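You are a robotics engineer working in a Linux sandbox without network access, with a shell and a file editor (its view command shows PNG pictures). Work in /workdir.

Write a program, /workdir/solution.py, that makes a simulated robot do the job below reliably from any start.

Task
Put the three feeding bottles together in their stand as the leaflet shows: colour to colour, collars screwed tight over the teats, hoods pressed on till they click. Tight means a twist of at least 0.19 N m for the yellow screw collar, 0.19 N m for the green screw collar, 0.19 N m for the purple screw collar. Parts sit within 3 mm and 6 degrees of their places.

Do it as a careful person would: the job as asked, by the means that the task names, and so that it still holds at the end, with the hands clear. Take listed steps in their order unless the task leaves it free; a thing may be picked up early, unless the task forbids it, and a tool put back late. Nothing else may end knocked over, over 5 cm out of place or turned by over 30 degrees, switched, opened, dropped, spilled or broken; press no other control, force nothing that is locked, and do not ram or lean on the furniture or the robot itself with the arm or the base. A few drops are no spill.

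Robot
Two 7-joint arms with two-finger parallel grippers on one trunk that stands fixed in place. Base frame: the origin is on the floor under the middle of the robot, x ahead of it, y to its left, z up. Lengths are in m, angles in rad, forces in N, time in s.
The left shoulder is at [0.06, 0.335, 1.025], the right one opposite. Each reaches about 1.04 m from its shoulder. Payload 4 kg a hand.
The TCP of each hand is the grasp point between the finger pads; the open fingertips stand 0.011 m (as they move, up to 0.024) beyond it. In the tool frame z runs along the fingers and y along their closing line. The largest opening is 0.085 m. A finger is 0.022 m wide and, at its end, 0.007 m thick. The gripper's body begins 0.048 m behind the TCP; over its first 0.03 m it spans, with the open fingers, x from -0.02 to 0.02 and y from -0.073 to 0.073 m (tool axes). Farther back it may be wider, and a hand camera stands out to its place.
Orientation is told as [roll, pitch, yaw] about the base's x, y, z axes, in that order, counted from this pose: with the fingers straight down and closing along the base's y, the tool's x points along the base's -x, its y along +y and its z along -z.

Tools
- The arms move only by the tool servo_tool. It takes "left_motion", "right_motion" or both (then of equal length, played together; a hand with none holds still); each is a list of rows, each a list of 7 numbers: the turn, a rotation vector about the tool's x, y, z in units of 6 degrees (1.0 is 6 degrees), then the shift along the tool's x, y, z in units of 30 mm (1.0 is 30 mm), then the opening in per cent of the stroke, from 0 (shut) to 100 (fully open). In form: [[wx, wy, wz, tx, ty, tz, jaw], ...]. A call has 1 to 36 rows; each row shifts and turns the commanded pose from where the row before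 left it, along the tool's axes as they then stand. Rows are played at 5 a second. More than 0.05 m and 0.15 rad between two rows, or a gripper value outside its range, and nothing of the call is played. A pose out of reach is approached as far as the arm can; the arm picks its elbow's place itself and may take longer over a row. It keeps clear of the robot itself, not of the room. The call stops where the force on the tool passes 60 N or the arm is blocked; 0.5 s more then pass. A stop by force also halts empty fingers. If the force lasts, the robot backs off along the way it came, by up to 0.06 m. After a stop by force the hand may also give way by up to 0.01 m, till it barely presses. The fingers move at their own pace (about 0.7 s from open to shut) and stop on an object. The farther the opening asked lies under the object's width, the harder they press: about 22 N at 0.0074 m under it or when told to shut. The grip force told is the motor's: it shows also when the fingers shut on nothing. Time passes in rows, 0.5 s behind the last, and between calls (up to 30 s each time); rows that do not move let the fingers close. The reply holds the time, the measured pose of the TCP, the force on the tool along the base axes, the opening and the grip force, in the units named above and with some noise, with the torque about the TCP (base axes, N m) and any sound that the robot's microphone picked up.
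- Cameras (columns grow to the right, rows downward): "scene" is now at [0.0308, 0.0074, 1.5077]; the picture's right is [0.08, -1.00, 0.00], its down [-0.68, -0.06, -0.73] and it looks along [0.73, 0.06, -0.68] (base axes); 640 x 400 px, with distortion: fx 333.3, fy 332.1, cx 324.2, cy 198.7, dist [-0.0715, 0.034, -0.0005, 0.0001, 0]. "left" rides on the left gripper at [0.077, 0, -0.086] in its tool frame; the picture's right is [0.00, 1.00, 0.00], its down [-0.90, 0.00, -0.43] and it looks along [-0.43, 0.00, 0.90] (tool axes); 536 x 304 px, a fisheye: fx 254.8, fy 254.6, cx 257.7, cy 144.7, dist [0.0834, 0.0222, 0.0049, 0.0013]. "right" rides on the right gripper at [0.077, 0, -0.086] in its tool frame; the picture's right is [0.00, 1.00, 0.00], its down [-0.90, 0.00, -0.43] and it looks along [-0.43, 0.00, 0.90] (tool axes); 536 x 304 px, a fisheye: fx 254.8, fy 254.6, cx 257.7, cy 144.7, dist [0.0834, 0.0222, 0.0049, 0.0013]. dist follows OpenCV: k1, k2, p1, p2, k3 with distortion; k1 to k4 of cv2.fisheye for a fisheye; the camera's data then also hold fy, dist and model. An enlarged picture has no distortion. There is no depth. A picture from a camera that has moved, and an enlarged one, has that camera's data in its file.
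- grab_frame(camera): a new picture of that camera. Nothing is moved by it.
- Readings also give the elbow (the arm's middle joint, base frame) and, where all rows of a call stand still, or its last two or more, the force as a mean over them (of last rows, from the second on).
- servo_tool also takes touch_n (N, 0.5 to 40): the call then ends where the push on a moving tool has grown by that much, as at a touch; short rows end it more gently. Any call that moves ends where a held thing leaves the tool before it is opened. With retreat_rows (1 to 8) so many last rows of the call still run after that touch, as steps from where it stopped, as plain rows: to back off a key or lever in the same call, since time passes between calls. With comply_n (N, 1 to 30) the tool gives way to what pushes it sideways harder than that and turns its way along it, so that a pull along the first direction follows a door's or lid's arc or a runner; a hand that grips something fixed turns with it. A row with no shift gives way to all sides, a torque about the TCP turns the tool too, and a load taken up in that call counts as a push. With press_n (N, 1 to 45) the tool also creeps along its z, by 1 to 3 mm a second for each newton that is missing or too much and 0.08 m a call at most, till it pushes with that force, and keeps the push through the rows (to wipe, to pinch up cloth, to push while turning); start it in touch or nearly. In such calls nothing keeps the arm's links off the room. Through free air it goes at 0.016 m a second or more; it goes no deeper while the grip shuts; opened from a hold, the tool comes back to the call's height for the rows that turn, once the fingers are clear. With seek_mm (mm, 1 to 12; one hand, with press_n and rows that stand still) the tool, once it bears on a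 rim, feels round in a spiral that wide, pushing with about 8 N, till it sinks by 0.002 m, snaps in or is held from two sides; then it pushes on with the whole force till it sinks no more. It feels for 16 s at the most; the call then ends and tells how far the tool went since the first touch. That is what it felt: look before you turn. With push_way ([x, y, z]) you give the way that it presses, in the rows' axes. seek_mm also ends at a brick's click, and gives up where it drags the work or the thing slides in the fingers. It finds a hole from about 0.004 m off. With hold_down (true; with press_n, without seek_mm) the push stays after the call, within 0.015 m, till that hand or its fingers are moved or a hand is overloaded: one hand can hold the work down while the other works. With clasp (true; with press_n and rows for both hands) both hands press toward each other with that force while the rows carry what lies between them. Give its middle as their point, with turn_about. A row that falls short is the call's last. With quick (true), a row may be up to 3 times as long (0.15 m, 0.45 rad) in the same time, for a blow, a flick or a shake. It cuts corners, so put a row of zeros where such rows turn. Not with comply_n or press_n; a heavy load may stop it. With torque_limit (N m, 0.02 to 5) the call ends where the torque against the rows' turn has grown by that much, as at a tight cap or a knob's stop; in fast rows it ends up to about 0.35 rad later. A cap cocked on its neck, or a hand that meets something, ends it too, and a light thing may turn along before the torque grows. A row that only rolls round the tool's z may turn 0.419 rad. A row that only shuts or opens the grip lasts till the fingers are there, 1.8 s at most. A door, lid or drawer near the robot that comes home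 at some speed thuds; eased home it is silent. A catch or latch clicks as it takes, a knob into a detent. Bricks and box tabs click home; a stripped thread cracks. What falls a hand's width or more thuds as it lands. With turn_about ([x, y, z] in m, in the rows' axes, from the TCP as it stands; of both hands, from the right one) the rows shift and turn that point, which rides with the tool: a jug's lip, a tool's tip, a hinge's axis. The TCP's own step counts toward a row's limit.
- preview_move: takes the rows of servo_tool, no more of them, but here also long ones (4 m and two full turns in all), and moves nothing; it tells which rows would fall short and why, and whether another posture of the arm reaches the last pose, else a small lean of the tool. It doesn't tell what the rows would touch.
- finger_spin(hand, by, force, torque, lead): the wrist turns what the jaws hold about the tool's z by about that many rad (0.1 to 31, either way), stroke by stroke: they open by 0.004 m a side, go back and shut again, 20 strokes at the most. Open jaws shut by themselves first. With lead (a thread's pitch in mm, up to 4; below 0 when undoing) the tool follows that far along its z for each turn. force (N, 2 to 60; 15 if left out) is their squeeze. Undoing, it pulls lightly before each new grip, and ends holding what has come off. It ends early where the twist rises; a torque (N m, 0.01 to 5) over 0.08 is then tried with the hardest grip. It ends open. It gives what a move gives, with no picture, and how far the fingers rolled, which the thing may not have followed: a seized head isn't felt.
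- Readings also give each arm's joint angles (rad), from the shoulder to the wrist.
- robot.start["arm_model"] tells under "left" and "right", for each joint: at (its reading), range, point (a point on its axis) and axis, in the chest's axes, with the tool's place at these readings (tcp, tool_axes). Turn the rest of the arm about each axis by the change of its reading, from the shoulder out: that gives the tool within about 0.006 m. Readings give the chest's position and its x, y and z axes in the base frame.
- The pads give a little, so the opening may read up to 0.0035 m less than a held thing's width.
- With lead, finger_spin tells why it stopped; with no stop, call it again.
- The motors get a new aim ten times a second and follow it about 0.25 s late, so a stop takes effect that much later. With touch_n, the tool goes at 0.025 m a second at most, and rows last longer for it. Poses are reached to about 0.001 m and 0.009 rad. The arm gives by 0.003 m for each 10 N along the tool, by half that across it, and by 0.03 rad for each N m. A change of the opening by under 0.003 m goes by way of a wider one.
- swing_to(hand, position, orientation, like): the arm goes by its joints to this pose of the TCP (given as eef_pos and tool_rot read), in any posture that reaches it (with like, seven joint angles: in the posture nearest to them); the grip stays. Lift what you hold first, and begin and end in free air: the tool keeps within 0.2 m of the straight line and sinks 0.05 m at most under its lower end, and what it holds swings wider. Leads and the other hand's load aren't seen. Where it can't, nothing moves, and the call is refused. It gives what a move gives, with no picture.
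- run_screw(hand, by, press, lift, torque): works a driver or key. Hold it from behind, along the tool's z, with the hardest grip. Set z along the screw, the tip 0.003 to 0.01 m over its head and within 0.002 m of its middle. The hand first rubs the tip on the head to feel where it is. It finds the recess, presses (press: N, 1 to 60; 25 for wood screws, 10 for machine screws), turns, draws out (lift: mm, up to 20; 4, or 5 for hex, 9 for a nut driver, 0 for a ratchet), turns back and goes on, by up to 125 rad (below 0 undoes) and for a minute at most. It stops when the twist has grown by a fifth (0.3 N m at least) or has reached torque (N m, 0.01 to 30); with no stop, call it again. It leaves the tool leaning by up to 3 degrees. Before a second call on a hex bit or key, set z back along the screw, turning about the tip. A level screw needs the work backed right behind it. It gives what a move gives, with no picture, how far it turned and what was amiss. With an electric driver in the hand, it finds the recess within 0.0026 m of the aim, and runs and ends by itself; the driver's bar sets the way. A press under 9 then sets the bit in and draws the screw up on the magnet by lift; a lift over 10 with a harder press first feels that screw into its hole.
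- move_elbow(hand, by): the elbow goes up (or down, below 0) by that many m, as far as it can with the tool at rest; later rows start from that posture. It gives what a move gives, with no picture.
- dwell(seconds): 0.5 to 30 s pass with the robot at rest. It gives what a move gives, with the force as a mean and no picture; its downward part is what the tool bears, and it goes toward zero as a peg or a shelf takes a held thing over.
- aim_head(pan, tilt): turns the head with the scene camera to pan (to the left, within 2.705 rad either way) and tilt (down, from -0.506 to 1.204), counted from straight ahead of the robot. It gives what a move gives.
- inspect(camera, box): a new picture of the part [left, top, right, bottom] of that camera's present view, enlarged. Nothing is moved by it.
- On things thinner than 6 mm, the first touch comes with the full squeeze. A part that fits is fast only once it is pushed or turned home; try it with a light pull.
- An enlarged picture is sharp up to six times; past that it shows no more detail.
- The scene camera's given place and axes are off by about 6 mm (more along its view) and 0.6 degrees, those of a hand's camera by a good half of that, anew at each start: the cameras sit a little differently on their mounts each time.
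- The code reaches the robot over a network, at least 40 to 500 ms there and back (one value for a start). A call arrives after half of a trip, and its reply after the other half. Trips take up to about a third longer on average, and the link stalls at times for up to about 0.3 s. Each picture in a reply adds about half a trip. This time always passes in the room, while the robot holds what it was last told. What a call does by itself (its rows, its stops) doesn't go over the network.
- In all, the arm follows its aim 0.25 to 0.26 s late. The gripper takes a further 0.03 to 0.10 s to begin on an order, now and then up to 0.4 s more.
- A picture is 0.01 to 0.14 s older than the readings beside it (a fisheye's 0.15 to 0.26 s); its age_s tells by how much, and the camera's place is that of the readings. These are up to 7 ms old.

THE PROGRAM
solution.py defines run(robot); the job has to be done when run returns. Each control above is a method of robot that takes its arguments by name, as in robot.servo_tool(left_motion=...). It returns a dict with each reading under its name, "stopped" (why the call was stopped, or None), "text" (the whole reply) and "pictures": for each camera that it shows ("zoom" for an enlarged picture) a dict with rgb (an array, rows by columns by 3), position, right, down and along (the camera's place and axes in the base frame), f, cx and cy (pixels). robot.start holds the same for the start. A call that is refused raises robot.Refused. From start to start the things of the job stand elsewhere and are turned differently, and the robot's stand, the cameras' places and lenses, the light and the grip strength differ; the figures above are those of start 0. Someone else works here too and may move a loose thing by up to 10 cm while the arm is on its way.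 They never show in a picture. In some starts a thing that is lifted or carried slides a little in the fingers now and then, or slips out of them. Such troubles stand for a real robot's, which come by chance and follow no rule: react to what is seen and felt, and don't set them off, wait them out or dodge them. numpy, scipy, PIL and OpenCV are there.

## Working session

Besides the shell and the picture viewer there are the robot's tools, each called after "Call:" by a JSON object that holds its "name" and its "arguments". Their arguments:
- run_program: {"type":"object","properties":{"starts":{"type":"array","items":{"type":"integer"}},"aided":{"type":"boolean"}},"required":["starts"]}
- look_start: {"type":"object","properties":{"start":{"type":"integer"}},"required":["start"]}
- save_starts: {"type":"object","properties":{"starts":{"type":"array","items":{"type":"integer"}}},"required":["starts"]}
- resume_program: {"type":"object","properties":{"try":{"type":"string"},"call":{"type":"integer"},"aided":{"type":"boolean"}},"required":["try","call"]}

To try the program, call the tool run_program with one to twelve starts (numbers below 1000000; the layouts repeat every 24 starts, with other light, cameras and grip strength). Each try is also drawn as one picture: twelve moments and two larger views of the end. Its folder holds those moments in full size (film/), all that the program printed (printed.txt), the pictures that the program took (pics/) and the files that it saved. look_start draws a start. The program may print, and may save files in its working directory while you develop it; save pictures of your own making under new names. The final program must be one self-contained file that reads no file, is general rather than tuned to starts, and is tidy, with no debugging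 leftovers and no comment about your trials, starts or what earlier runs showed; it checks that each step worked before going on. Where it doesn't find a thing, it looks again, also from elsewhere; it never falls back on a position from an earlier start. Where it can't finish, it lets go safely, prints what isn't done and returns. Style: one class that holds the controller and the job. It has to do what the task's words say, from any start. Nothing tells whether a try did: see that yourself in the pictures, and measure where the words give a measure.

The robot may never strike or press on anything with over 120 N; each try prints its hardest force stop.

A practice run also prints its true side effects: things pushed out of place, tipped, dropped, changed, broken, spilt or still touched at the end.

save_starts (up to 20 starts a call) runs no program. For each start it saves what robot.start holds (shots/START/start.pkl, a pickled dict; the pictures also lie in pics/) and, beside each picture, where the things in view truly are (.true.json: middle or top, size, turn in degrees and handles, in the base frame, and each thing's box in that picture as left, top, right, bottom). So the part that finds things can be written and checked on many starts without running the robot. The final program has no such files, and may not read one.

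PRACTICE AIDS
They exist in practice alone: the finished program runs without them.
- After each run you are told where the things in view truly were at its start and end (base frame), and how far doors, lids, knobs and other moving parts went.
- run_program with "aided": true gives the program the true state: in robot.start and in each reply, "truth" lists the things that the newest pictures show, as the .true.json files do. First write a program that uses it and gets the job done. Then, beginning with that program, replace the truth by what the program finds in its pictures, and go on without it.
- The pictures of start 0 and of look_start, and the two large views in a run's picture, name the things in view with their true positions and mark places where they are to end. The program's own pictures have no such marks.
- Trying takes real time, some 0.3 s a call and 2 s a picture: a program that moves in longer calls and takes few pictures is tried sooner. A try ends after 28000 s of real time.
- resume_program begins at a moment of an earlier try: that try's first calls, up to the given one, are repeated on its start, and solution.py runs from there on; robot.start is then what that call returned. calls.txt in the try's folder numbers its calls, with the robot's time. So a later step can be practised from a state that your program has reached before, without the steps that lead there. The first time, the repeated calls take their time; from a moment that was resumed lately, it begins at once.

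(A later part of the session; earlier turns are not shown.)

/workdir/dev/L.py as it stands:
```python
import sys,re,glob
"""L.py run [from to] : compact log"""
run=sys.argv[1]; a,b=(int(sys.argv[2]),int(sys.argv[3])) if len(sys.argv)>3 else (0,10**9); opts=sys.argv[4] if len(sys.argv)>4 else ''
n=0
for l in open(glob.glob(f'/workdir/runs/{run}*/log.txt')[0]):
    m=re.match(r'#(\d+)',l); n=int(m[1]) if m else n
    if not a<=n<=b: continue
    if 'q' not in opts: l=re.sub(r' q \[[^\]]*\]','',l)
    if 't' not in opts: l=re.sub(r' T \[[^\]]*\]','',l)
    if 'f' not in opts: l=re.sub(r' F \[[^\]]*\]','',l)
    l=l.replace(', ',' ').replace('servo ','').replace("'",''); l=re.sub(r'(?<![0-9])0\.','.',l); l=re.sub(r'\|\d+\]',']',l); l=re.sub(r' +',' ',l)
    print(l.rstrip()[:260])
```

```bash
cd /workdir; python3 dev/L.py 027_start3 88 124 qf | grep -v "inspect\|grab_frame\|settle" | cut -c1-250; grep -h "RIGHTING\|STORY\|TOPPLE" runs/027_start{6,10,1}/log.txt | cut -c1-150
```

```text
#88 [210.8] r n=33 [.4906 -.2187 1.1206] h-103.4 l-72.2 r.3 F [.9 -.4 -1.1] o .055 g 26.6 q [-.56 .4 -.15 1.86 -1.17 1.48 -.88]
#89 [216.5] r n=13 [.4896 -.2199 .9979] h-104.2 l-72.0 r-.0 F [.9 .4 -.7] o .055 g 26.5 q [-.57 .63 -.16 2.01 -1.2 1.31 -.54] {touch_n: 4}
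#90 [217.7] r n=1 [.4895 -.2198 .9985] h-104.2 l-71.9 r-.0 F [-.2 -.4 .0] o .0681 g .0 q [-.57 .63 -.16 2.01 -1.19 1.31 -.54]
#91 [219.1] r n=4 [.4884 -.2192 1.0296] h-104.2 l-71.9 r-.1 F [.2 -.1 .2] o .0681 g .1 q [-.58 .56 -.16 1.99 -1.18 1.35 -.62]
#92 [220.7] r n=5 [.4916 -.2209 1.1196] h-104.2 l-71.8 r-.1 F [-.3 .5 .4] o .0681 g .1 q [-.58 .39 -.16 1.87 -1.16 1.47 -.88]
#93 [223.5] r n=10 [.4907 -.2201 1.1198] h-104.2 l.1 r.0 F [.3 -.9 -.5] o .0681 g .0 q [.15 .32 -.14 1.24 .05 1.59 -2.11]
#94 [228.2] r n=20 [.5675 -.1746 1.18] h17.5 l10.1 r-.2 F [-.3 -.3 .8] o .0851 g .0 q [.02 .47 -.56 .89 .28 1.66 -.15]
NOTE recognise collar yellow [ .483 -.237 .9214] -> collar [ .4799 -.2388 .9247] tilt 180 score .54
NOTE colour collar yellow strength .76 off -.06
NOTE FOUND yellow collar score .54 | ERR [-1.1 -.8 .2] tilt 180
#97 [249.7] r n=11 [.4748 -.2504 1.1211] h73.0 l30.0 r-.1 F [.6 -.1 .4] o .0681 g .1 q [-1.04 .35 -1.18 1.55 -.17 1.25 1.22]
NOTE LOCATE yellow collar moved [.9 .5 1.5] tilt 179.6 level False score .61 | ERR [-.2 -.2 1.7] tilt 180
NOTE PICK yellow collar right cost 37.7 pick [ .4798 -.2463 .9306 1.4477 .8378] put [ .4848 -.203 .9794 2.3754 -1.2566]
#99 [253.1] r n=3 [.4791 -.2474 1.1199] h82.8 l48.3 r-.1 F [.3 .0 -.3] o .0681 g .0 q [-1.14 .59 -1.28 1.59 -.28 1.21 1.49]
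#100 [259.6] r n=10 [.4803 -.2446 .9814] h83.0 l48.0 r.1 F [.3 .2 .4] o .0681 g .0 q [-1.06 .78 -1.15 1.83 -.18 .87 1.63] {touch_n: 4}
NOTE LOCATE yellow collar moved [-.4 .5 -.8] tilt 179.4 level False score .60 | ERR [-.6 .2 .8] tilt 180
#102 [262.6] r n=6 [.4799 -.2476 .9394] h83.0 l48.0 r.1 F [.6 -.7 -.3] o .0681 g .1 q [-1.03 .85 -1.1 1.88 -.14 .79 1.67] {touch_n: 4}
#103 [263.8] r n=2 [.4787 -.2463 .9313] h83.0 l48.0 r.1 F [-.8 -.1 .3] o .0681 g .0 q [-1.03 .87 -1.1 1.89 -.14 .76 1.68] {touch_n: 4}
#104 [269.4] r n=1 [.4786 -.2464 .9315] h82.9 l48.0 r.2 F [-.3 -.4 .1] o .0583 g 26.9 q [-1.03 .86 -1.1 1.89 -.14 .76 1.68]
#105 [270.6] r n=3 [.4789 -.2466 .9509] h83.0 l48.0 r.2 F [-.3 .6 -.5] o .0581 g 26.9 q [-1.04 .83 -1.12 1.87 -.15 .81 1.66]
#106 [274.4] r n=16 [.4814 -.2453 1.1193] h83.3 l47.7 r-.3 F [.0 1.0 .3] o .0567 g 27.1 q [-1.12 .6 -1.27 1.57 -.27 1.22 1.48]
NOTE RIGHTING yellow collar tilt 179 lean 48 > -72 left -60 cost 38
#107 [279.8] r n=24 [.4783 -.3294 1.2006] h-.2 l5.0 r.1 F [.1 .3 .1] o .0567 g 26.7 q [-.6 .31 -.94 1.11 .28 1.75 -.24]
#108 [283.0] swing r n=0 [.4798 -.3303 1.2007] h.0 l5.2 r.1 F [-.1 -.2 .2] o .0567 g 27.0 q [-.0 .2 -.0 1.13 .0 1.71 .0] {position: [.48 -.33 1.2] orientation: [.0 .087 3.142] like: [.013 .209 -.0 1.131 .001 1.715 -.013]}
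#109 [286.3] r n=36 [.4804 -.2953 1.1795] h37.3 l-15.9 r.2 F [.1 .6 -.1] o .0567 g 26.5 q [.39 .48 .45 .87 -.03 2.05 .68] [right hand out of reach approached as far as the arm can: row 12 (row 12: joint 6 at its end (1 is at the shoulder); short by .
PRINT Trouble: the right hand did not get where it was sent.
NOTE GRIP collar SLID still [-2.0 -.9 2.8] .36 slid [-1.7 -1.8 2.2] turned [-3.9 .3 -4.4] .44 | ERR [-1.2 .6 .6] tilt 116
#111 [288.7] r n=30 [.4807 -.2957 1.1782] h37.3 l-15.9 r.1 F [-.3 -.8 .8] o .0567 g 26.9 q [.37 .48 .4 .87 -.01 2.05 .66] [right hand out of reach approached as far as the arm can: row 1 (row 1: joint 6 at its end (1 is at the shoulder); short by .00
PRINT Trouble: the right hand did not get where it was sent.
PRINT STORY collar [[collar 180]]
NOTE GRIP collar still [-.4 -.0 .2] .44 slid [-.3 -.1 .3] turned [-.3 -.9 -.2] .44 | ERR [-1. .2 .3] tilt 116
#113 [291.1] r n=30 [.4797 -.2946 1.1772] h37.3 l-16.4 r.2 F [.2 .1 -.3] o .0567 g 26.7 q [.37 .48 .4 .87 -.0 2.05 .66] [right hand out of reach approached as far as the arm can: row 1 (row 1: joint 6 at its end (1 is at the shoulder); short by .003 
PRINT setup trouble the right hand did not get where it was sent
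NOTE GRIP collar still [-.0 .0 .3] .44 slid [-.0 .0 .3] turned [.3 .1 .3] .45 | ERR [-1.1 .2 .4] tilt 115
#115 [293.5] r n=30 [.4798 -.2946 1.1761] h37.3 l-16.4 r.2 F [-.1 -.5 .1] o .0567 g 26.8 q [.37 .48 .4 .87 -.0 2.05 .66] [right hand out of reach approached as far as the arm can: row 1 (row 1: joint 6 at its end (1 is at the shoulder); short by .003
PRINT Trouble: the right hand did not get where it was sent.
NOTE GRIP collar still [-.3 .3 .2] .44 slid [-.4 .4 .2] turned [.4 .4 .4] .43 | ERR [-1. .2 .3] tilt 115
#117 [296.0] r n=30 [.4802 -.2945 1.175] h37.3 l-16.9 r.3 F [-.7 .3 .1] o .0567 g 27.0 q [.38 .48 .4 .87 .0 2.05 .66] [right hand out of reach approached as far as the arm can: row 1 (row 1: joint 6 at its end (1 is at the shoulder); short by .003 m 
PRINT Trouble: the right hand did not get where it was sent.
PRINT STORY hood []
NOTE GRIP collar still [-.5 -.0 .4] .44 slid [-.5 .0 .3] turned [.5 .1 .6] .44 | ERR [-.7 .2 .4] tilt 115
#119 [298.5] r n=30 [.4792 -.2939 1.174] h37.3 l-17.3 r.4 F [-.4 -.2 -.4] o .0567 g 27.0 q [.39 .49 .43 .87 -.0 2.05 .66] [right hand out of reach approached as far as the arm can: row 1 (row 1: joint 6 at its end (1 is at the shoulder); short by .00
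PRINT setup trouble the right hand did not get where it was sent
NOTE GRIP collar still [-.4 .0 .2] .44 slid [-.5 .1 .3 ] turned [.7 .3 .7] .44 | ERR [-.7 -.3 .5] tilt 114
#121 [301.0] r n=30 [.4787 -.2948 1.1731] h37.3 l-17.4 r.4 F [.0 -.3 -.2] o .0567 g 26.3 q [.39 .48 .42 .88 -.0 2.05 .66] [right hand out of reach approached as far as the arm can: row 1 (row 1: joint 6 at its end (1 is at the shoulder); short by .00
PRINT Trouble: the right hand did not get where it was sent.
NOTE GRIP collar still [-.1 -.1 .2] .44 slid [-.1 -.0 .2] turned [.8 .3 .8] .46 | ERR [-.3 -.2 .6] tilt 114
#123 [303.5] r n=30 [.4779 -.2938 1.172] h37.3 l-17.8 r1.0 F [-.3 .5 -.6] o .0567 g 26.3 q [.4 .48 .43 .89 .01 2.04 .66] [right hand out of reach approached as far as the arm can: row 1 (row 1: joint 6 at its end (1 is at the shoulder); short by .003
PRINT Trouble: the right hand did not get where it was sent.
PRINT STORY bottle []
NOTE GRIP collar still [-.4 .0 .6] .44 slid [-.5 .2 .7] turned [.8 .3 .8] .46 | ERR [-1. .6 .6] tilt 114
TOPPLE teat [ 0.4642  0.3035  0.9313 -0.0778  0.    ] [ 0.4589  0.3148  0.9786  2.0172 -1.2566] 52.32224856519482
PRINT STORY teat ["lost [('teat', None)]", []]
TOPPLE collar [ 0.5005  0.0005  0.9279 -1.3542  0.733 ] [ 0.4925 -0.009   0.9786 -2.7499 -1.2566] 27.363819181238174
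PRINT STORY collar ["lost [('collar', 'green')]", []]
TOPPLE hood [0.4471 0.1232 0.9262 0.7354 0.8378] [ 0.4583  0.2951  0.9786 -2.1716 -1.2566] 34.20247608096105
NOTE RIGHTING yellow hood tilt 180 lean -56 > 80 left 43 cost 35
NOTE RIGHTING yellow hood tilt 166 lean 80 > -56 left -36 cost 29
NOTE RIGHTING yellow hood tilt 179 lean -56 > 80 left 43 cost 34
NOTE RIGHTING yellow hood tilt 179 lean 72 > -72 left -35 cost 40
PRINT STORY hood [['hood 179'], ['hood 166'], ['hood 179'], ['hood 179'], []]
TOPPLE bottle [ 0.6552  0.1508  0.9764 -0.3001  0.4189] [ 0.452   0.137   0.9718  1.6087 -0.9774] 19.357623811397772
PRINT STORY bottle [['bottle 90'], ['bottle 90'], ['bottle 90'], ['bottle 90'], ['bottle 90']]
TOPPLE teat [0.5179 0.5201 0.9371 0.3841 0.2094] [ 0.4914 -0.0094  0.9635 -2.7499 -1.117 ] 29.816506711817492
PRINT STORY teat [['bottle 90', 'teat 100'], ['bottle 90', 'teat 100'], ['bottle 90', 'teat 100'], ['bottle 90', 'teat 100'], ['bottle 90', 'teat 100'
TOPPLE teat [0.5616 0.4569 0.937  0.2384 0.2094] [ 0.5591  0.4648  0.9401  2.3328 -0.8378] 69.48982069198
PRINT STORY teat [[]]
TOPPLE collar [ 0.5147  0.0044  0.9231 -0.4165  0.8378] [ 0.5258 -0.0073  0.9785 -1.1141 -1.2566] 24.09241124492558
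NOTE RIGHTING green collar tilt 179 lean 56 > -72 left -52 cost 31
PRINT STORY collar [['collar 179'], []]
TOPPLE hood [ 0.6332 -0.212   0.9301  1.0929  0.8378] [ 0.5116  0.0063  0.9785  2.7256 -1.2566] 31.838333625242637
NOTE RIGHTING green hood tilt 178 lean -56 > 80 left 43 cost 35
NOTE RIGHTING green hood tilt 179 lean 72 > -72 left -35 cost 31
PRINT STORY hood [['hood 179'], ['hood 179'], []]
TOPPLE bottle [0.6575 0.3737 0.9799 0.9408 0.3142] [ 0.5221  0.0119  0.9703  1.4691 -1.117 ] 13.598847876284593
NOTE RIGHTING yellow bottle tilt 81 lean -56 > 24 left 1 cost 13
PRINT STORY bottle [['bottle 81'], []]
TOPPLE teat [0.5503 0.6403 0.9333 1.0862 0.6283] [ 0.5143 -0.0046  0.9361 -2.3706 -0.8378] 16.735884004797285
NOTE RIGHTING teat tilt 112 lean -48 > 48 left 16 cost 15
PRINT STORY teat [['teat 111'], []]
TOPPLE teat [0.6075 0.3682 0.9376 0.0606 0.2094] [0.6103 0.3549 0.9535 1.455  1.3963] 47.94850659243764
PRINT STORY teat [['teat 113'], ['teat 113'], ['teat 113'], ['teat 113'], ['teat 113']]
TOPPLE collar [ 0.6227 -0.2981  0.9276  0.9475  0.8378] [ 0.6249 -0.2827  0.9791  1.8195 -1.2566] 22.255907426436274
PRINT STORY collar [['teat 113', 'collar 161'], ['teat 113', 'collar 161'], ['teat 113', 'collar 161'], ['teat 113', 'collar 161'], ['teat 113', 'coll
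TOPPLE hood [ 0.7117 -0.3845  0.9306  0.4529  0.8378] [ 0.7179 -0.3818  0.9431 -0.4201  0.    ] 608.665932127918
PRINT STORY hood [['teat 113', 'collar 161', 'hood 178'], ['teat 113', 'collar 161', 'hood 178'], ['teat 113', 'collar 161', 'hood 178'], ['teat 113',
TOPPLE bottle [0.7002 0.3649 0.9808 1.0991 0.4189] [ 0.7083 -0.3768  0.972  -0.4791  1.3963] 71.19045842904175
NOTE RIGHTING teat tilt 112 lean -24 > 64 left 23 cost 11
NOTE RIGHTING purple collar tilt 162 lean 32 > -72 left -58 cost 35
NOTE RIGHTING purple bottle tilt 90 lean 40 > 32 left -81 cost 65
PRINT STORY bottle [['teat 113', 'collar 161', 'hood 178'], ['collar 161', 'hood 178'], ['hood 178'], ['hood 178'], ['hood 178', 'bottle 90']]
TOPPLE teat [0.58   0.4835 0.9338 0.984  0.6283] [ 0.5769  0.4949  0.9367  2.3791 -0.8378] 13.167504014253716
NOTE RIGHTING purple hood tilt 178 lean 32 > 32 left -179 cost 96
NOTE RIGHTING teat tilt 113 lean 40 > -48 left -23 cost 14
PRINT STORY teat [['hood 178', 'teat 112', 'bottle 26'], ['teat 112', 'bottle 26', 'hood 132'], ['bottle 26', 'hood 132'], ['bottle 26', 'hood 132'], 
```

```bash
cd /workdir; ls; wc -l src/*.py dev/*.py; cat build.sh; cat src/a_head.py
```

```text
__pycache__
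build.sh
dev
layouts.py
mont.py
old
pics
runs
shots
showlog.py
solution.py
src
start0
view
   355 src/a_head.py
   399 src/c_move.py
   422 src/d_see.py
   397 src/e_job.py
     4 src/f_tail.py
    12 dev/L.py
    67 dev/aided.py
    21 dev/c1.py
    27 dev/c2.py
    42 dev/col.py
    57 dev/collect.py
    20 dev/data.py
    32 dev/drop.py
    12 dev/mk_mounts.py
    31 dev/off.py
    56 dev/p0.py
    55 dev/p1.py
    18 dev/p2.py
    83 dev/p3.py
    42 dev/p4.py
    16 dev/pics.py
    29 dev/plan1.py
    23 dev/plan2.py
    18 dev/plan3.py
     6 dev/prof.py
    10 dev/q1.py
    25 dev/q2.py
    30 dev/q3.py
    21 dev/q4.py
    11 dev/q5.py
    14 dev/q6.py
     9 dev/q7.py
    39 dev/q8.py
    19 dev/real.py
    11 dev/show.py
    13 dev/side.py
    41 dev/spy.py
    28 dev/stats.py
     4 dev/sub.py
     4 dev/survey.py
    44 dev/t1.py
    21 dev/t2.py
    19 dev/t3.py
    11 dev/t4.py
    44 dev/topple.py
  2662 total
#!/bin/bash
cd /workdir
S="src/a_head.py src/c_move.py src/d_see.py src/e_job.py"
case $1 in
final) cat $S src/f_tail.py | grep -v '^ *self\.note(' > solution.py;;
dev) cat $S dev/spy.py dev/real.py $2 > solution.py;;
esac
python3 -m py_compile solution.py && wc -l solution.py
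"""Puts three feeding bottles together in their stand, guided by the two hand cameras.

A hand's pose is [x, y, z, heading, lean]: the fingers close along a level line, the camera is on the
side that the heading points to, and the lean tips the fingers from straight down toward that side.
"""
from itertools import product
from types import SimpleNamespace

import cv2
import numpy as np
from scipy.ndimage import map_coordinates
from scipy.optimize import least_squares
from scipy.spatial import ConvexHull
from scipy.spatial.transform import Rotation

DEG = np.pi / 180
UP = np.array([0.0, 0.0, 1.0])
HANDS = ("left", "right")
SIDE = {"left": 1, "right": -1}
OTHER = {"left": "right", "right": "left"}
COLOURS = ("yellow", "green", "purple")
KINDS = ("bottle", "teat", "collar", "hood")
HUES = {"yellow": 80 * DEG, "green": 155 * DEG, "purple": 306 * DEG, None: 73 * DEG}

SHOULDER = np.array([0.06, 0.335, 1.025])
UPPER_ARM, FOREARM, WRIST_TO_TCP = 0.4208, 0.3143, 0.3095
STROKE = 0.085
CAMERA = np.array([0.077, 0.0, -0.086])
CAMERA_AXES = Rotation.from_euler("zy", [90, -25.5], degrees=True).as_matrix()
TOOL_AT_ZERO = np.diag([-1.0, 1.0, -1.0])

COUNTER_GUESS = 0.9
RING_SPACING, RING_HEIGHT, HOLE_FLOOR, TRAY_FLOOR, TRAY_RIM = 0.088, 0.0305, 0.008, 0.004, 0.012
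TRAVEL_HEIGHT, PARK_HEIGHT = 0.22, 0.32
HEADINGS, LEANS = np.arange(-130, 131, 10) * DEG, np.arange(0, 49, 6) * DEG
RIGHTING_LEANS = np.arange(-72, 81, 8) * DEG
THREAD_PITCH, COLLAR_HOME = 0.003, 0.0955
# A collar counts as tight once the twist has been over one of these values for so many small steps.
TIGHT_TWISTS = ((3, 0.275), (9, 0.225))

# bulk: (radius, top) of cylinders that enclose the part; width and opening: of the fingers when shut on it and
# when approaching; pads: the heights between which they hold it; seat: its foot over the bottle's when set on;
# entry: how far over its seat the fit gets close; patch: (radius, height) of a circle that has the part's colour;
# waists: the heights at which it is held when it has fallen; rocking: the tilt from which it rights itself.
PARTS = {
    "bottle": SimpleNamespace(bulk=[(0.028, 0.092), (0.022, 0.108)], width=0.056, opening=0.074,
                              pads=(0.054, 0.082), seat=0.0, entry=0.0225, patch=(0.028, 0.070),
                              waists=(0.066, 0.051, 0.036), rocking=10 * DEG),
    "teat": SimpleNamespace(bulk=[(0.021, 0.007), (0.016, 0.028), (0.007, 0.044)], width=0.032, opening=0.050,
                            pads=(0.0085, 0.019), seat=0.104, entry=0.004, patch=(0.009, 0.014),
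                            waists=(0.008,), rocking=25 * DEG),
    "collar": SimpleNamespace(bulk=[(0.028, 0.021)], width=0.056, opening=0.068,
                              pads=(0.002, 0.013), seat=0.0995, entry=0.012, patch=(0.021, 0.019),
                              waists=(0.007,), rocking=40 * DEG),
    "hood": SimpleNamespace(bulk=[(0.028, 0.036), (0.018, 0.046)], width=0.056, opening=0.070,
                            pads=(0.005, 0.019), seat=0.109, entry=0.008, patch=(0.014, 0.024),
                            waists=(0.010,), rocking=30 * DEG),
}

# Half sections of the round things: radius and height in mm, and how that corner shows in a picture.
SMOOTH, CREASE, CLEAR = range(3)
SECTIONS = {
    "ring": [(36.3, 0, CLEAR), (30.55, 0, CLEAR)],
    "bottle": [(0, 0, SMOOTH), (28, 0, SMOOTH), (28.3, 63.8, CREASE), (28.3, 76.8, CREASE), (26.5, 84.5, SMOOTH),
               (20.5, 93, SMOOTH), (21.8, 98, CREASE), (21.5, 106, CLEAR), (20.5, 108, SMOOTH), (18.5, 108, CLEAR),
               (18.5, 91, SMOOTH), (24, 80, SMOOTH), (0, 80, SMOOTH)],
    "teat": [(0, 0, SMOOTH), (17, 0, SMOOTH), (17, 4, SMOOTH), (20.7, 4, SMOOTH), (20.9, 6.4, CREASE),
             (16.5, 7, SMOOTH), (16.3, 10, CREASE), (16.2, 18.2, SMOOTH), (14.1, 23.7, SMOOTH), (8, 30, SMOOTH),
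             (5.7, 34, SMOOTH), (5.7, 38, SMOOTH), (6.4, 41.2, SMOOTH), (4, 44.2, CREASE), (0, 44.2, SMOOTH)],
    "collar": [(22, 0, CREASE), (27.9, 0, CREASE), (27.6, 14, CREASE), (25, 14, SMOOTH), (24.9, 19.3, CREASE),
               (23.5, 21, CREASE), (17, 21, CREASE), (17, 16, SMOOTH), (22, 16, SMOOTH)],
    "hood": [(0, 0, SMOOTH), (28.2, 0, CLEAR), (28.1, 17.5, SMOOTH), (25.1, 33.2, SMOOTH), (22, 37.5, SMOOTH),
             (18, 41, SMOOTH), (13, 43.5, SMOOTH), (8, 45, SMOOTH), (0, 46, SMOOTH)],
}

# The rounds of a match: how much the edges are blurred, how many guesses are kept and how many each one begets.
MATCH_ROUNDS = ((0.0012, 24, 20), (0.0008, 24, 20), (0.0006, 12, 20), (0.0004, 6, 30), (0.0002, 2, 60),
                (0.0001, 1, 100), (0.00005, 1, 100))
ROUGH_ROUNDS = ((0.002, 5, 20), (0.0012, 3, 20), (0.0008, 1, 40))
POOR_MATCH, FAIR_MATCH, GOOD_MATCH = 0.17, 0.25, 0.31
MOST_TROUBLES = 16


def axes(heading, lean):
    """The tool's axes as columns; the angles may be arrays."""
    heading, lean = np.broadcast_arrays(heading, lean)
    ch, sh, cl, sl = np.cos(heading), np.sin(heading), np.cos(lean), np.sin(lean)
    rows = [[cl * ch, sh, sl * ch], [cl * sh, -ch, sl * sh], [sl, 0 * sl, -cl]]
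    return np.moveaxis(np.array(rows), (0, 1), (-2, -1))


def level(heading):
    return np.stack([np.cos(heading), np.sin(heading), 0 * heading], -1)


def tallness(kind):
    return max(height for _, height, _ in SECTIONS[kind]) / 1000


def middle(part):
    return part.foot + part.axis * tallness(part.kind) / 2


def tilt(part):
    return np.arccos(np.clip(part.axis[2], -1, 1))


def has_fallen(part):
    return tilt(part) > 15 * DEG


def underside(kind, axis):
    """How far the lowest point of a part with this axis lies under its foot."""
    return max(radius * np.hypot(*axis[:2]) - height * axis[2] for radius, height, _ in SECTIONS[kind]) / 1000


def attitudes(kind):
    """Directions that the axis of a dropped part may have, close enough together to start a match from."""
    tilts, around = ((0, 90), 16) if kind == "bottle" else ((0, 40, 80, 115, 150, 180), 10.5)
    return [np.cos(down) * UP + np.sin(down) * way for down in np.array(tilts) * DEG
            for way in level(np.linspace(0, 2 * np.pi, max(int(around * np.sin(down)), 1), endpoint=False))]


def altered(thing, **changes):
    return SimpleNamespace(**{**vars(thing), **changes})


def named(part):
    return f"{part.colour} {part.kind}" if part.colour else part.kind


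def cylinders(part):
    """Upright cylinders (x, y, radius, top) that enclose a part."""
    bulk = PARTS[part.kind].bulk
    if not has_fallen(part):
        return [[*part.foot[:2], radius, part.foot[2] + top] for radius, top in bulk]
    centres = part.foot + np.outer([0.15, 0.5, 0.85], part.axis * tallness(part.kind))
    return [[x, y, bulk[0][0], z + bulk[0][0] * max(np.sin(tilt(part)), 0.25)] for x, y, z in centres]


def apart(a, b):
    """The level distance between two points."""
    return np.linalg.norm((a - b)[..., :2], axis=-1)


def unit(vectors):
    return vectors / np.maximum(np.linalg.norm(vectors, axis=-1, keepdims=True), 1e-12)


def dot(a, b):
    return np.sum(a * b, -1)


def square_to(direction):
    """Two unit vectors at right angles to this one and to each other."""
    return np.linalg.svd(direction[None])[2][1:]


def wrapped(angle):
    return (angle + np.pi) % (2 * np.pi) - np.pi


def lifted(pose, by):
    return pose + np.array([0, 0, by, 0, 0])


def at_height(pose, z):
    pose = np.array(pose, float)
    pose[..., 2] = z
    return pose


def excess(value, limit, unit):
    """A cost that grows once the value is over its limit."""
    return (np.maximum(value - limit, 0) / unit) ** 2


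def fingertip(opening):
    """How far the fingertips stand beyond the TCP."""
    return np.interp(opening, [0, 0.032, 0.056, 0.072, STROKE], [0.024, 0.0232, 0.020, 0.016, 0.011])


def hand_boxes(opening):
    """Boxes (low corner, high corner) in the tool frame that enclose the hand."""
    gap, tip = opening / 2, fingertip(opening)
    link = 0.060 + 0.15 * opening
    finger = [((-0.011, gap, tip - 0.006), (0.011, gap + 0.007, tip)),
              ((-0.011, gap, tip - 0.040), (0.011, gap + 0.0135, tip - 0.006)),
              ((-0.015, gap, tip - 0.055), (0.015, gap + 0.031, tip - 0.040)),
              ((-0.019, 0.020, -0.085), (0.019, max(link, gap + 0.031), tip - 0.055))]
    mirrored = [((a[0], -b[1], a[2]), (b[0], -a[1], b[2])) for a, b in finger]
    rest = [((-0.019, -0.020, -0.100), (0.019, 0.020, -0.046)),
            ((-0.035, -0.035, -0.200), (0.035, 0.035, -0.097)),
            ((-0.054, -0.016, -0.116), (-0.030, 0.016, -0.079)),
            ((0.035, -0.006, -0.120), (0.068, 0.006, -0.100)),
            ((0.066, -0.012, -0.110), (0.094, 0.012, -0.079)),
            ((0.035, -0.045, -0.162), (0.080, 0.045, -0.135)),
            ((-0.042, -0.042, -0.350), (0.042, 0.042, -0.200))]
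    return np.array(finger + mirrored + rest)


def hand_points(opening):
    """Points on the edges of the hand's boxes, in the tool frame."""
    points = []
    for low, high in hand_boxes(opening):
        spacing = 0.015 if high[2] > -0.09 else 0.03
        ticks = [np.linspace(a, b, int((b - a) / spacing) + 2) for a, b in zip(low, high)]
        grid = np.array(list(product(*ticks)))
        points.append(grid[(np.isclose(grid, low) | np.isclose(grid, high)).sum(1) >= 2])
    return np.concatenate(points)


def placed(points, poses):
    """Tool-frame points in the base frame, for each pose."""
    return poses[..., None, :3] + points @ np.swapaxes(axes(poses[..., 3], poses[..., 4]), -1, -2)


def grasp_poses(foot, pads, width, heading, lean):
    """Poses that hold an upright round part with the pads' lowest corner at pads[0] above its foot."""
    heading, lean = np.broadcast_arrays(heading, lean)
    half, slope = (pads[1] - pads[0]) / 2, np.tan(np.maximum(lean, 1e-3))
    ahead = np.minimum(half / slope, 0.022 / np.cos(lean) - half * slope)
    corner = foot + pads[0] * UP - level(heading) * ((ahead - half * slope) / 2)[..., None]
    tcp = corner - axes(heading, lean) @ np.array([-0.011, 0, fingertip(width)])
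    return np.concatenate([tcp, heading[..., None], lean[..., None]], -1)


def bearing(hand, point):
    return np.arctan2(point[..., 1] - SIDE[hand] * SHOULDER[1], point[..., 0] - SHOULDER[0])


def posture(hand, poses, flipped=False):
    """Joint angles with the elbow up (the wrist bent the other way if flipped), and the wrist from the shoulder."""
    mirror = np.array([1, SIDE[hand], 1])
    tool = axes(poses[..., 3], poses[..., 4])
    x, z = tool[..., 0] * mirror, tool[..., 2] * mirror
    wrist = poses[..., :3] * mirror - WRIST_TO_TCP * z - SHOULDER
    span, turn = np.linalg.norm(wrist, axis=-1), np.arctan2(wrist[..., 1], wrist[..., 0])
    elbow = np.arccos(np.clip((span ** 2 - UPPER_ARM ** 2 - FOREARM ** 2) / (2 * UPPER_ARM * FOREARM), -1, 1))
    rise = np.arcsin(wrist[..., 2] / span) + np.arctan2(FOREARM * np.sin(elbow), UPPER_ARM + FOREARM * np.cos(elbow))
    forearm = level(turn) * np.cos(rise - elbow)[..., None] + UP * np.sin(rise - elbow)[..., None]
    across = level(turn + np.pi / 2)
    under = np.cross(across, forearm)
    sign = -1 if flipped else 1
    twist = np.arctan2(sign * dot(z, across), sign * dot(z, under))
    hinge = across * np.cos(twist)[..., None] - under * np.sin(twist)[..., None]
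    roll = np.arctan2(-dot(x, hinge), -dot(x, np.cross(hinge, z)))
    bend = sign * np.arccos(np.clip(dot(z, forearm), -1, 1))
    return np.stack([-turn, np.pi / 2 - rise, 0 * turn, elbow, twist, bend, roll], -1), wrist


def strain(hand, poses, flipped=False):
    """How awkward the poses are for the arm: 0 where they are easy, infinite where they are out of reach."""
    joints, wrist = posture(hand, poses, flipped)
    span, out = np.linalg.norm(wrist, axis=-1), np.hypot(wrist[..., 0], wrist[..., 1])
    twist, bend, roll = np.moveaxis(np.abs(joints[..., 4:]), -1, 0)
    cost = (excess(span, 0.69, 0.02) + excess(-out, -0.37, 0.1 if flipped else 0.035) + excess(-bend, -0.6, 0.2)
            + excess(bend, 1.85, 0.1) + excess(twist, 1.2, 0.5) + excess(roll, 1.6, 0.5))
    able = (span < 0.725) & (span > 0.27) & (bend > 0.25) & (bend < 1.98) & (twist < 2.3) & (roll < 2.5)
    return np.where(able, cost, np.inf)


def raised(hand, poses, z):
    """The poses at that height, leaning as much more as the arm needs to reach them."""
    poses = np.repeat(np.array(poses, float)[None], 13, 0)
    more = np.arange(13).reshape(-1, *[1] * (poses.ndim - 2))
    poses[..., 2] = z
    poses[..., 4] += 3 * DEG * more
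    best = np.argmin(np.minimum(strain(hand, poses), 1e3) + 0.5 * more, 0)
    return np.take_along_axis(poses, best[None, ..., None], 0)[0]


def fisheye(seen, lens):
    """The pixels at which points, given in the camera's axes, appear in its whole view."""
    out = np.maximum(np.hypot(seen[..., 0], seen[..., 1]), 1e-9)
    angle = np.arctan2(out, seen[..., 2])
    radius = angle * np.polyval([*lens["dist"][::-1], 1], angle ** 2)
    return seen[..., :2] * (radius / out)[..., None] * [lens["f"], lens["fy"]] + [lens["cx"], lens["cy"]]


def chroma(rgb, colour):
    """How strongly white-balanced pixels have this colour's hue, and how far they are off it."""
    red, green, blue = np.moveaxis(np.log(rgb + 0.04), -1, 0)
    a, b, hue = red - green, (red + green) / 2 - blue, HUES[colour]
    return a * np.cos(hue) + b * np.sin(hue), b * np.cos(hue) - a * np.sin(hue)


def tint(rgb, colour):
    """How much the pixels look like this colour; the teats, which have none, are a pale yellow."""
    strength, off = chroma(rgb, colour)
    like = strength - 1.5 * np.abs(off)
    return np.nan_to_num(like if colour else np.minimum(like, 0.75 - 1.5 * like)).astype(np.float32)


def look_up(image, pixels, outside=0.0):
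    """The image's values at these pixels (column, row)."""
    flat = pixels.reshape(-1, pixels.shape[-2], 2).astype(np.float32)
    values = cv2.remap(image, flat, None, cv2.INTER_LINEAR, borderValue=(outside,) * 3)
    return values.reshape(*pixels.shape[:-1], *image.shape[2:])


def peaks(points, merit, least):
    """The best few of these grid points at which the merit has a peak."""
    merit = cv2.GaussianBlur(merit, (0, 0), 1.2)
    top = (merit == cv2.dilate(merit, np.ones((19, 19)))) & (merit > least)
    return list(points[top][np.argsort(-merit[top])][:8])


def edge_field(rgb):
    """The picture's sharp edges, all about equally strong, as the cosine and sine of twice their normal's angle."""
    mix = np.array([[1 / 3, 1 / 3, 1 / 3], [1, -1, 0], [0.6, 0.6, -1.2]], np.float32)
    down, right = np.gradient(cv2.GaussianBlur(np.sqrt(rgb + 0.02) @ mix.T, (0, 0), 1.0), axis=(0, 1))
    slope = np.sqrt(np.sum(right ** 2 + down ** 2, -1)) + 1e-6
    ridge = np.maximum(slope - cv2.GaussianBlur(slope, (0, 0), 2.5), 0)
    weight = ridge / (cv2.dilate(ridge, np.ones((5, 5))) + 0.003) / slope ** 2
    return np.stack([np.sum(right ** 2 - down ** 2, -1), 2 * dot(right, down)], -1) * weight[..., None]


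def outline(kind, foot, axis, eye):
    """Points on the edges that an eye sees of a round thing, and the directions of these edges."""
    corners, shows = np.array(SECTIONS[kind])[:, :2] / 1000, np.array(SECTIONS[kind])[:, 2]
    eye_up = (eye - foot) @ axis
    toward = unit(eye - foot - eye_up * axis + 1e-9 * level(0.3))
    eye_out = (eye - foot) @ toward
    sides = np.roll(corners, -1, 0) - corners
    normals = unit(sides[:, ::-1] * [1, -1])
    edges = []
    for k, (radius, height) in enumerate(corners):
        angles = np.linspace(0, 2 * np.pi, int(radius / 0.0003), endpoint=False)
        before, after = normals[[k - 1, k]] @ [eye_out * np.cos(angles) - radius, eye_up - height + 0 * angles] > 0
        convex = normals[k - 1] @ sides[k] < 0
        angles = angles[[(before != after) & convex, before | after, angles >= 0][int(shows[k])]]
        edges += [(radius * out + height * UP, np.cross(UP, out), shows[k] == CLEAR) for out in level(angles)]
        grazing = normals[k] @ [radius, height - eye_up] / max(normals[k, 0] * eye_out, 1e-9)
        if abs(grazing) < 1 and normals[k, 0] > 0:
            count = int(np.linalg.norm(sides[k]) / 0.002) + 1
            for out, part in product(level(np.arccos(grazing) * np.array([1, -1])), (np.arange(count) + 0.5) / count):
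                side = sides[k, 0] * out + sides[k, 1] * UP
                edges.append((radius * out + height * UP + part * side, unit(side), False))
    points, directions, clear = map(np.array, zip(*edges))
    solid = cv2.fillPoly(np.zeros((480, 160), np.uint8), [np.round(corners * 4000).astype(np.int32)], 1)
    rays = points[:, None] + unit([eye_out, 0, eye_up] - points)[:, None] * np.arange(0.001, 0.1, 0.001)[:, None]
    inside = map_coordinates(cv2.erode(solid, np.ones((5, 5))), [rays[..., 2] * 4000, apart(rays, 0) * 4000], order=0)
    seen = clear | ~inside.any(1)
    frame = np.array([toward, np.cross(axis, toward), axis])
    return foot + points[seen] @ frame, directions[seen] @ frame


def freedom(shifts, turns=()):
    """The ways in which a thing may be out of place, each by its likely size: rows of shift and rotation vector."""
    return np.array([[*shift, 0, 0, 0] for shift in shifts] + [[0, 0, 0, *turn] for turn in turns])


def stand_rings(x, y, z, heading):
    return np.array([x, y, z]) + np.outer([-1, 0, 1], RING_SPACING * level(heading))
```

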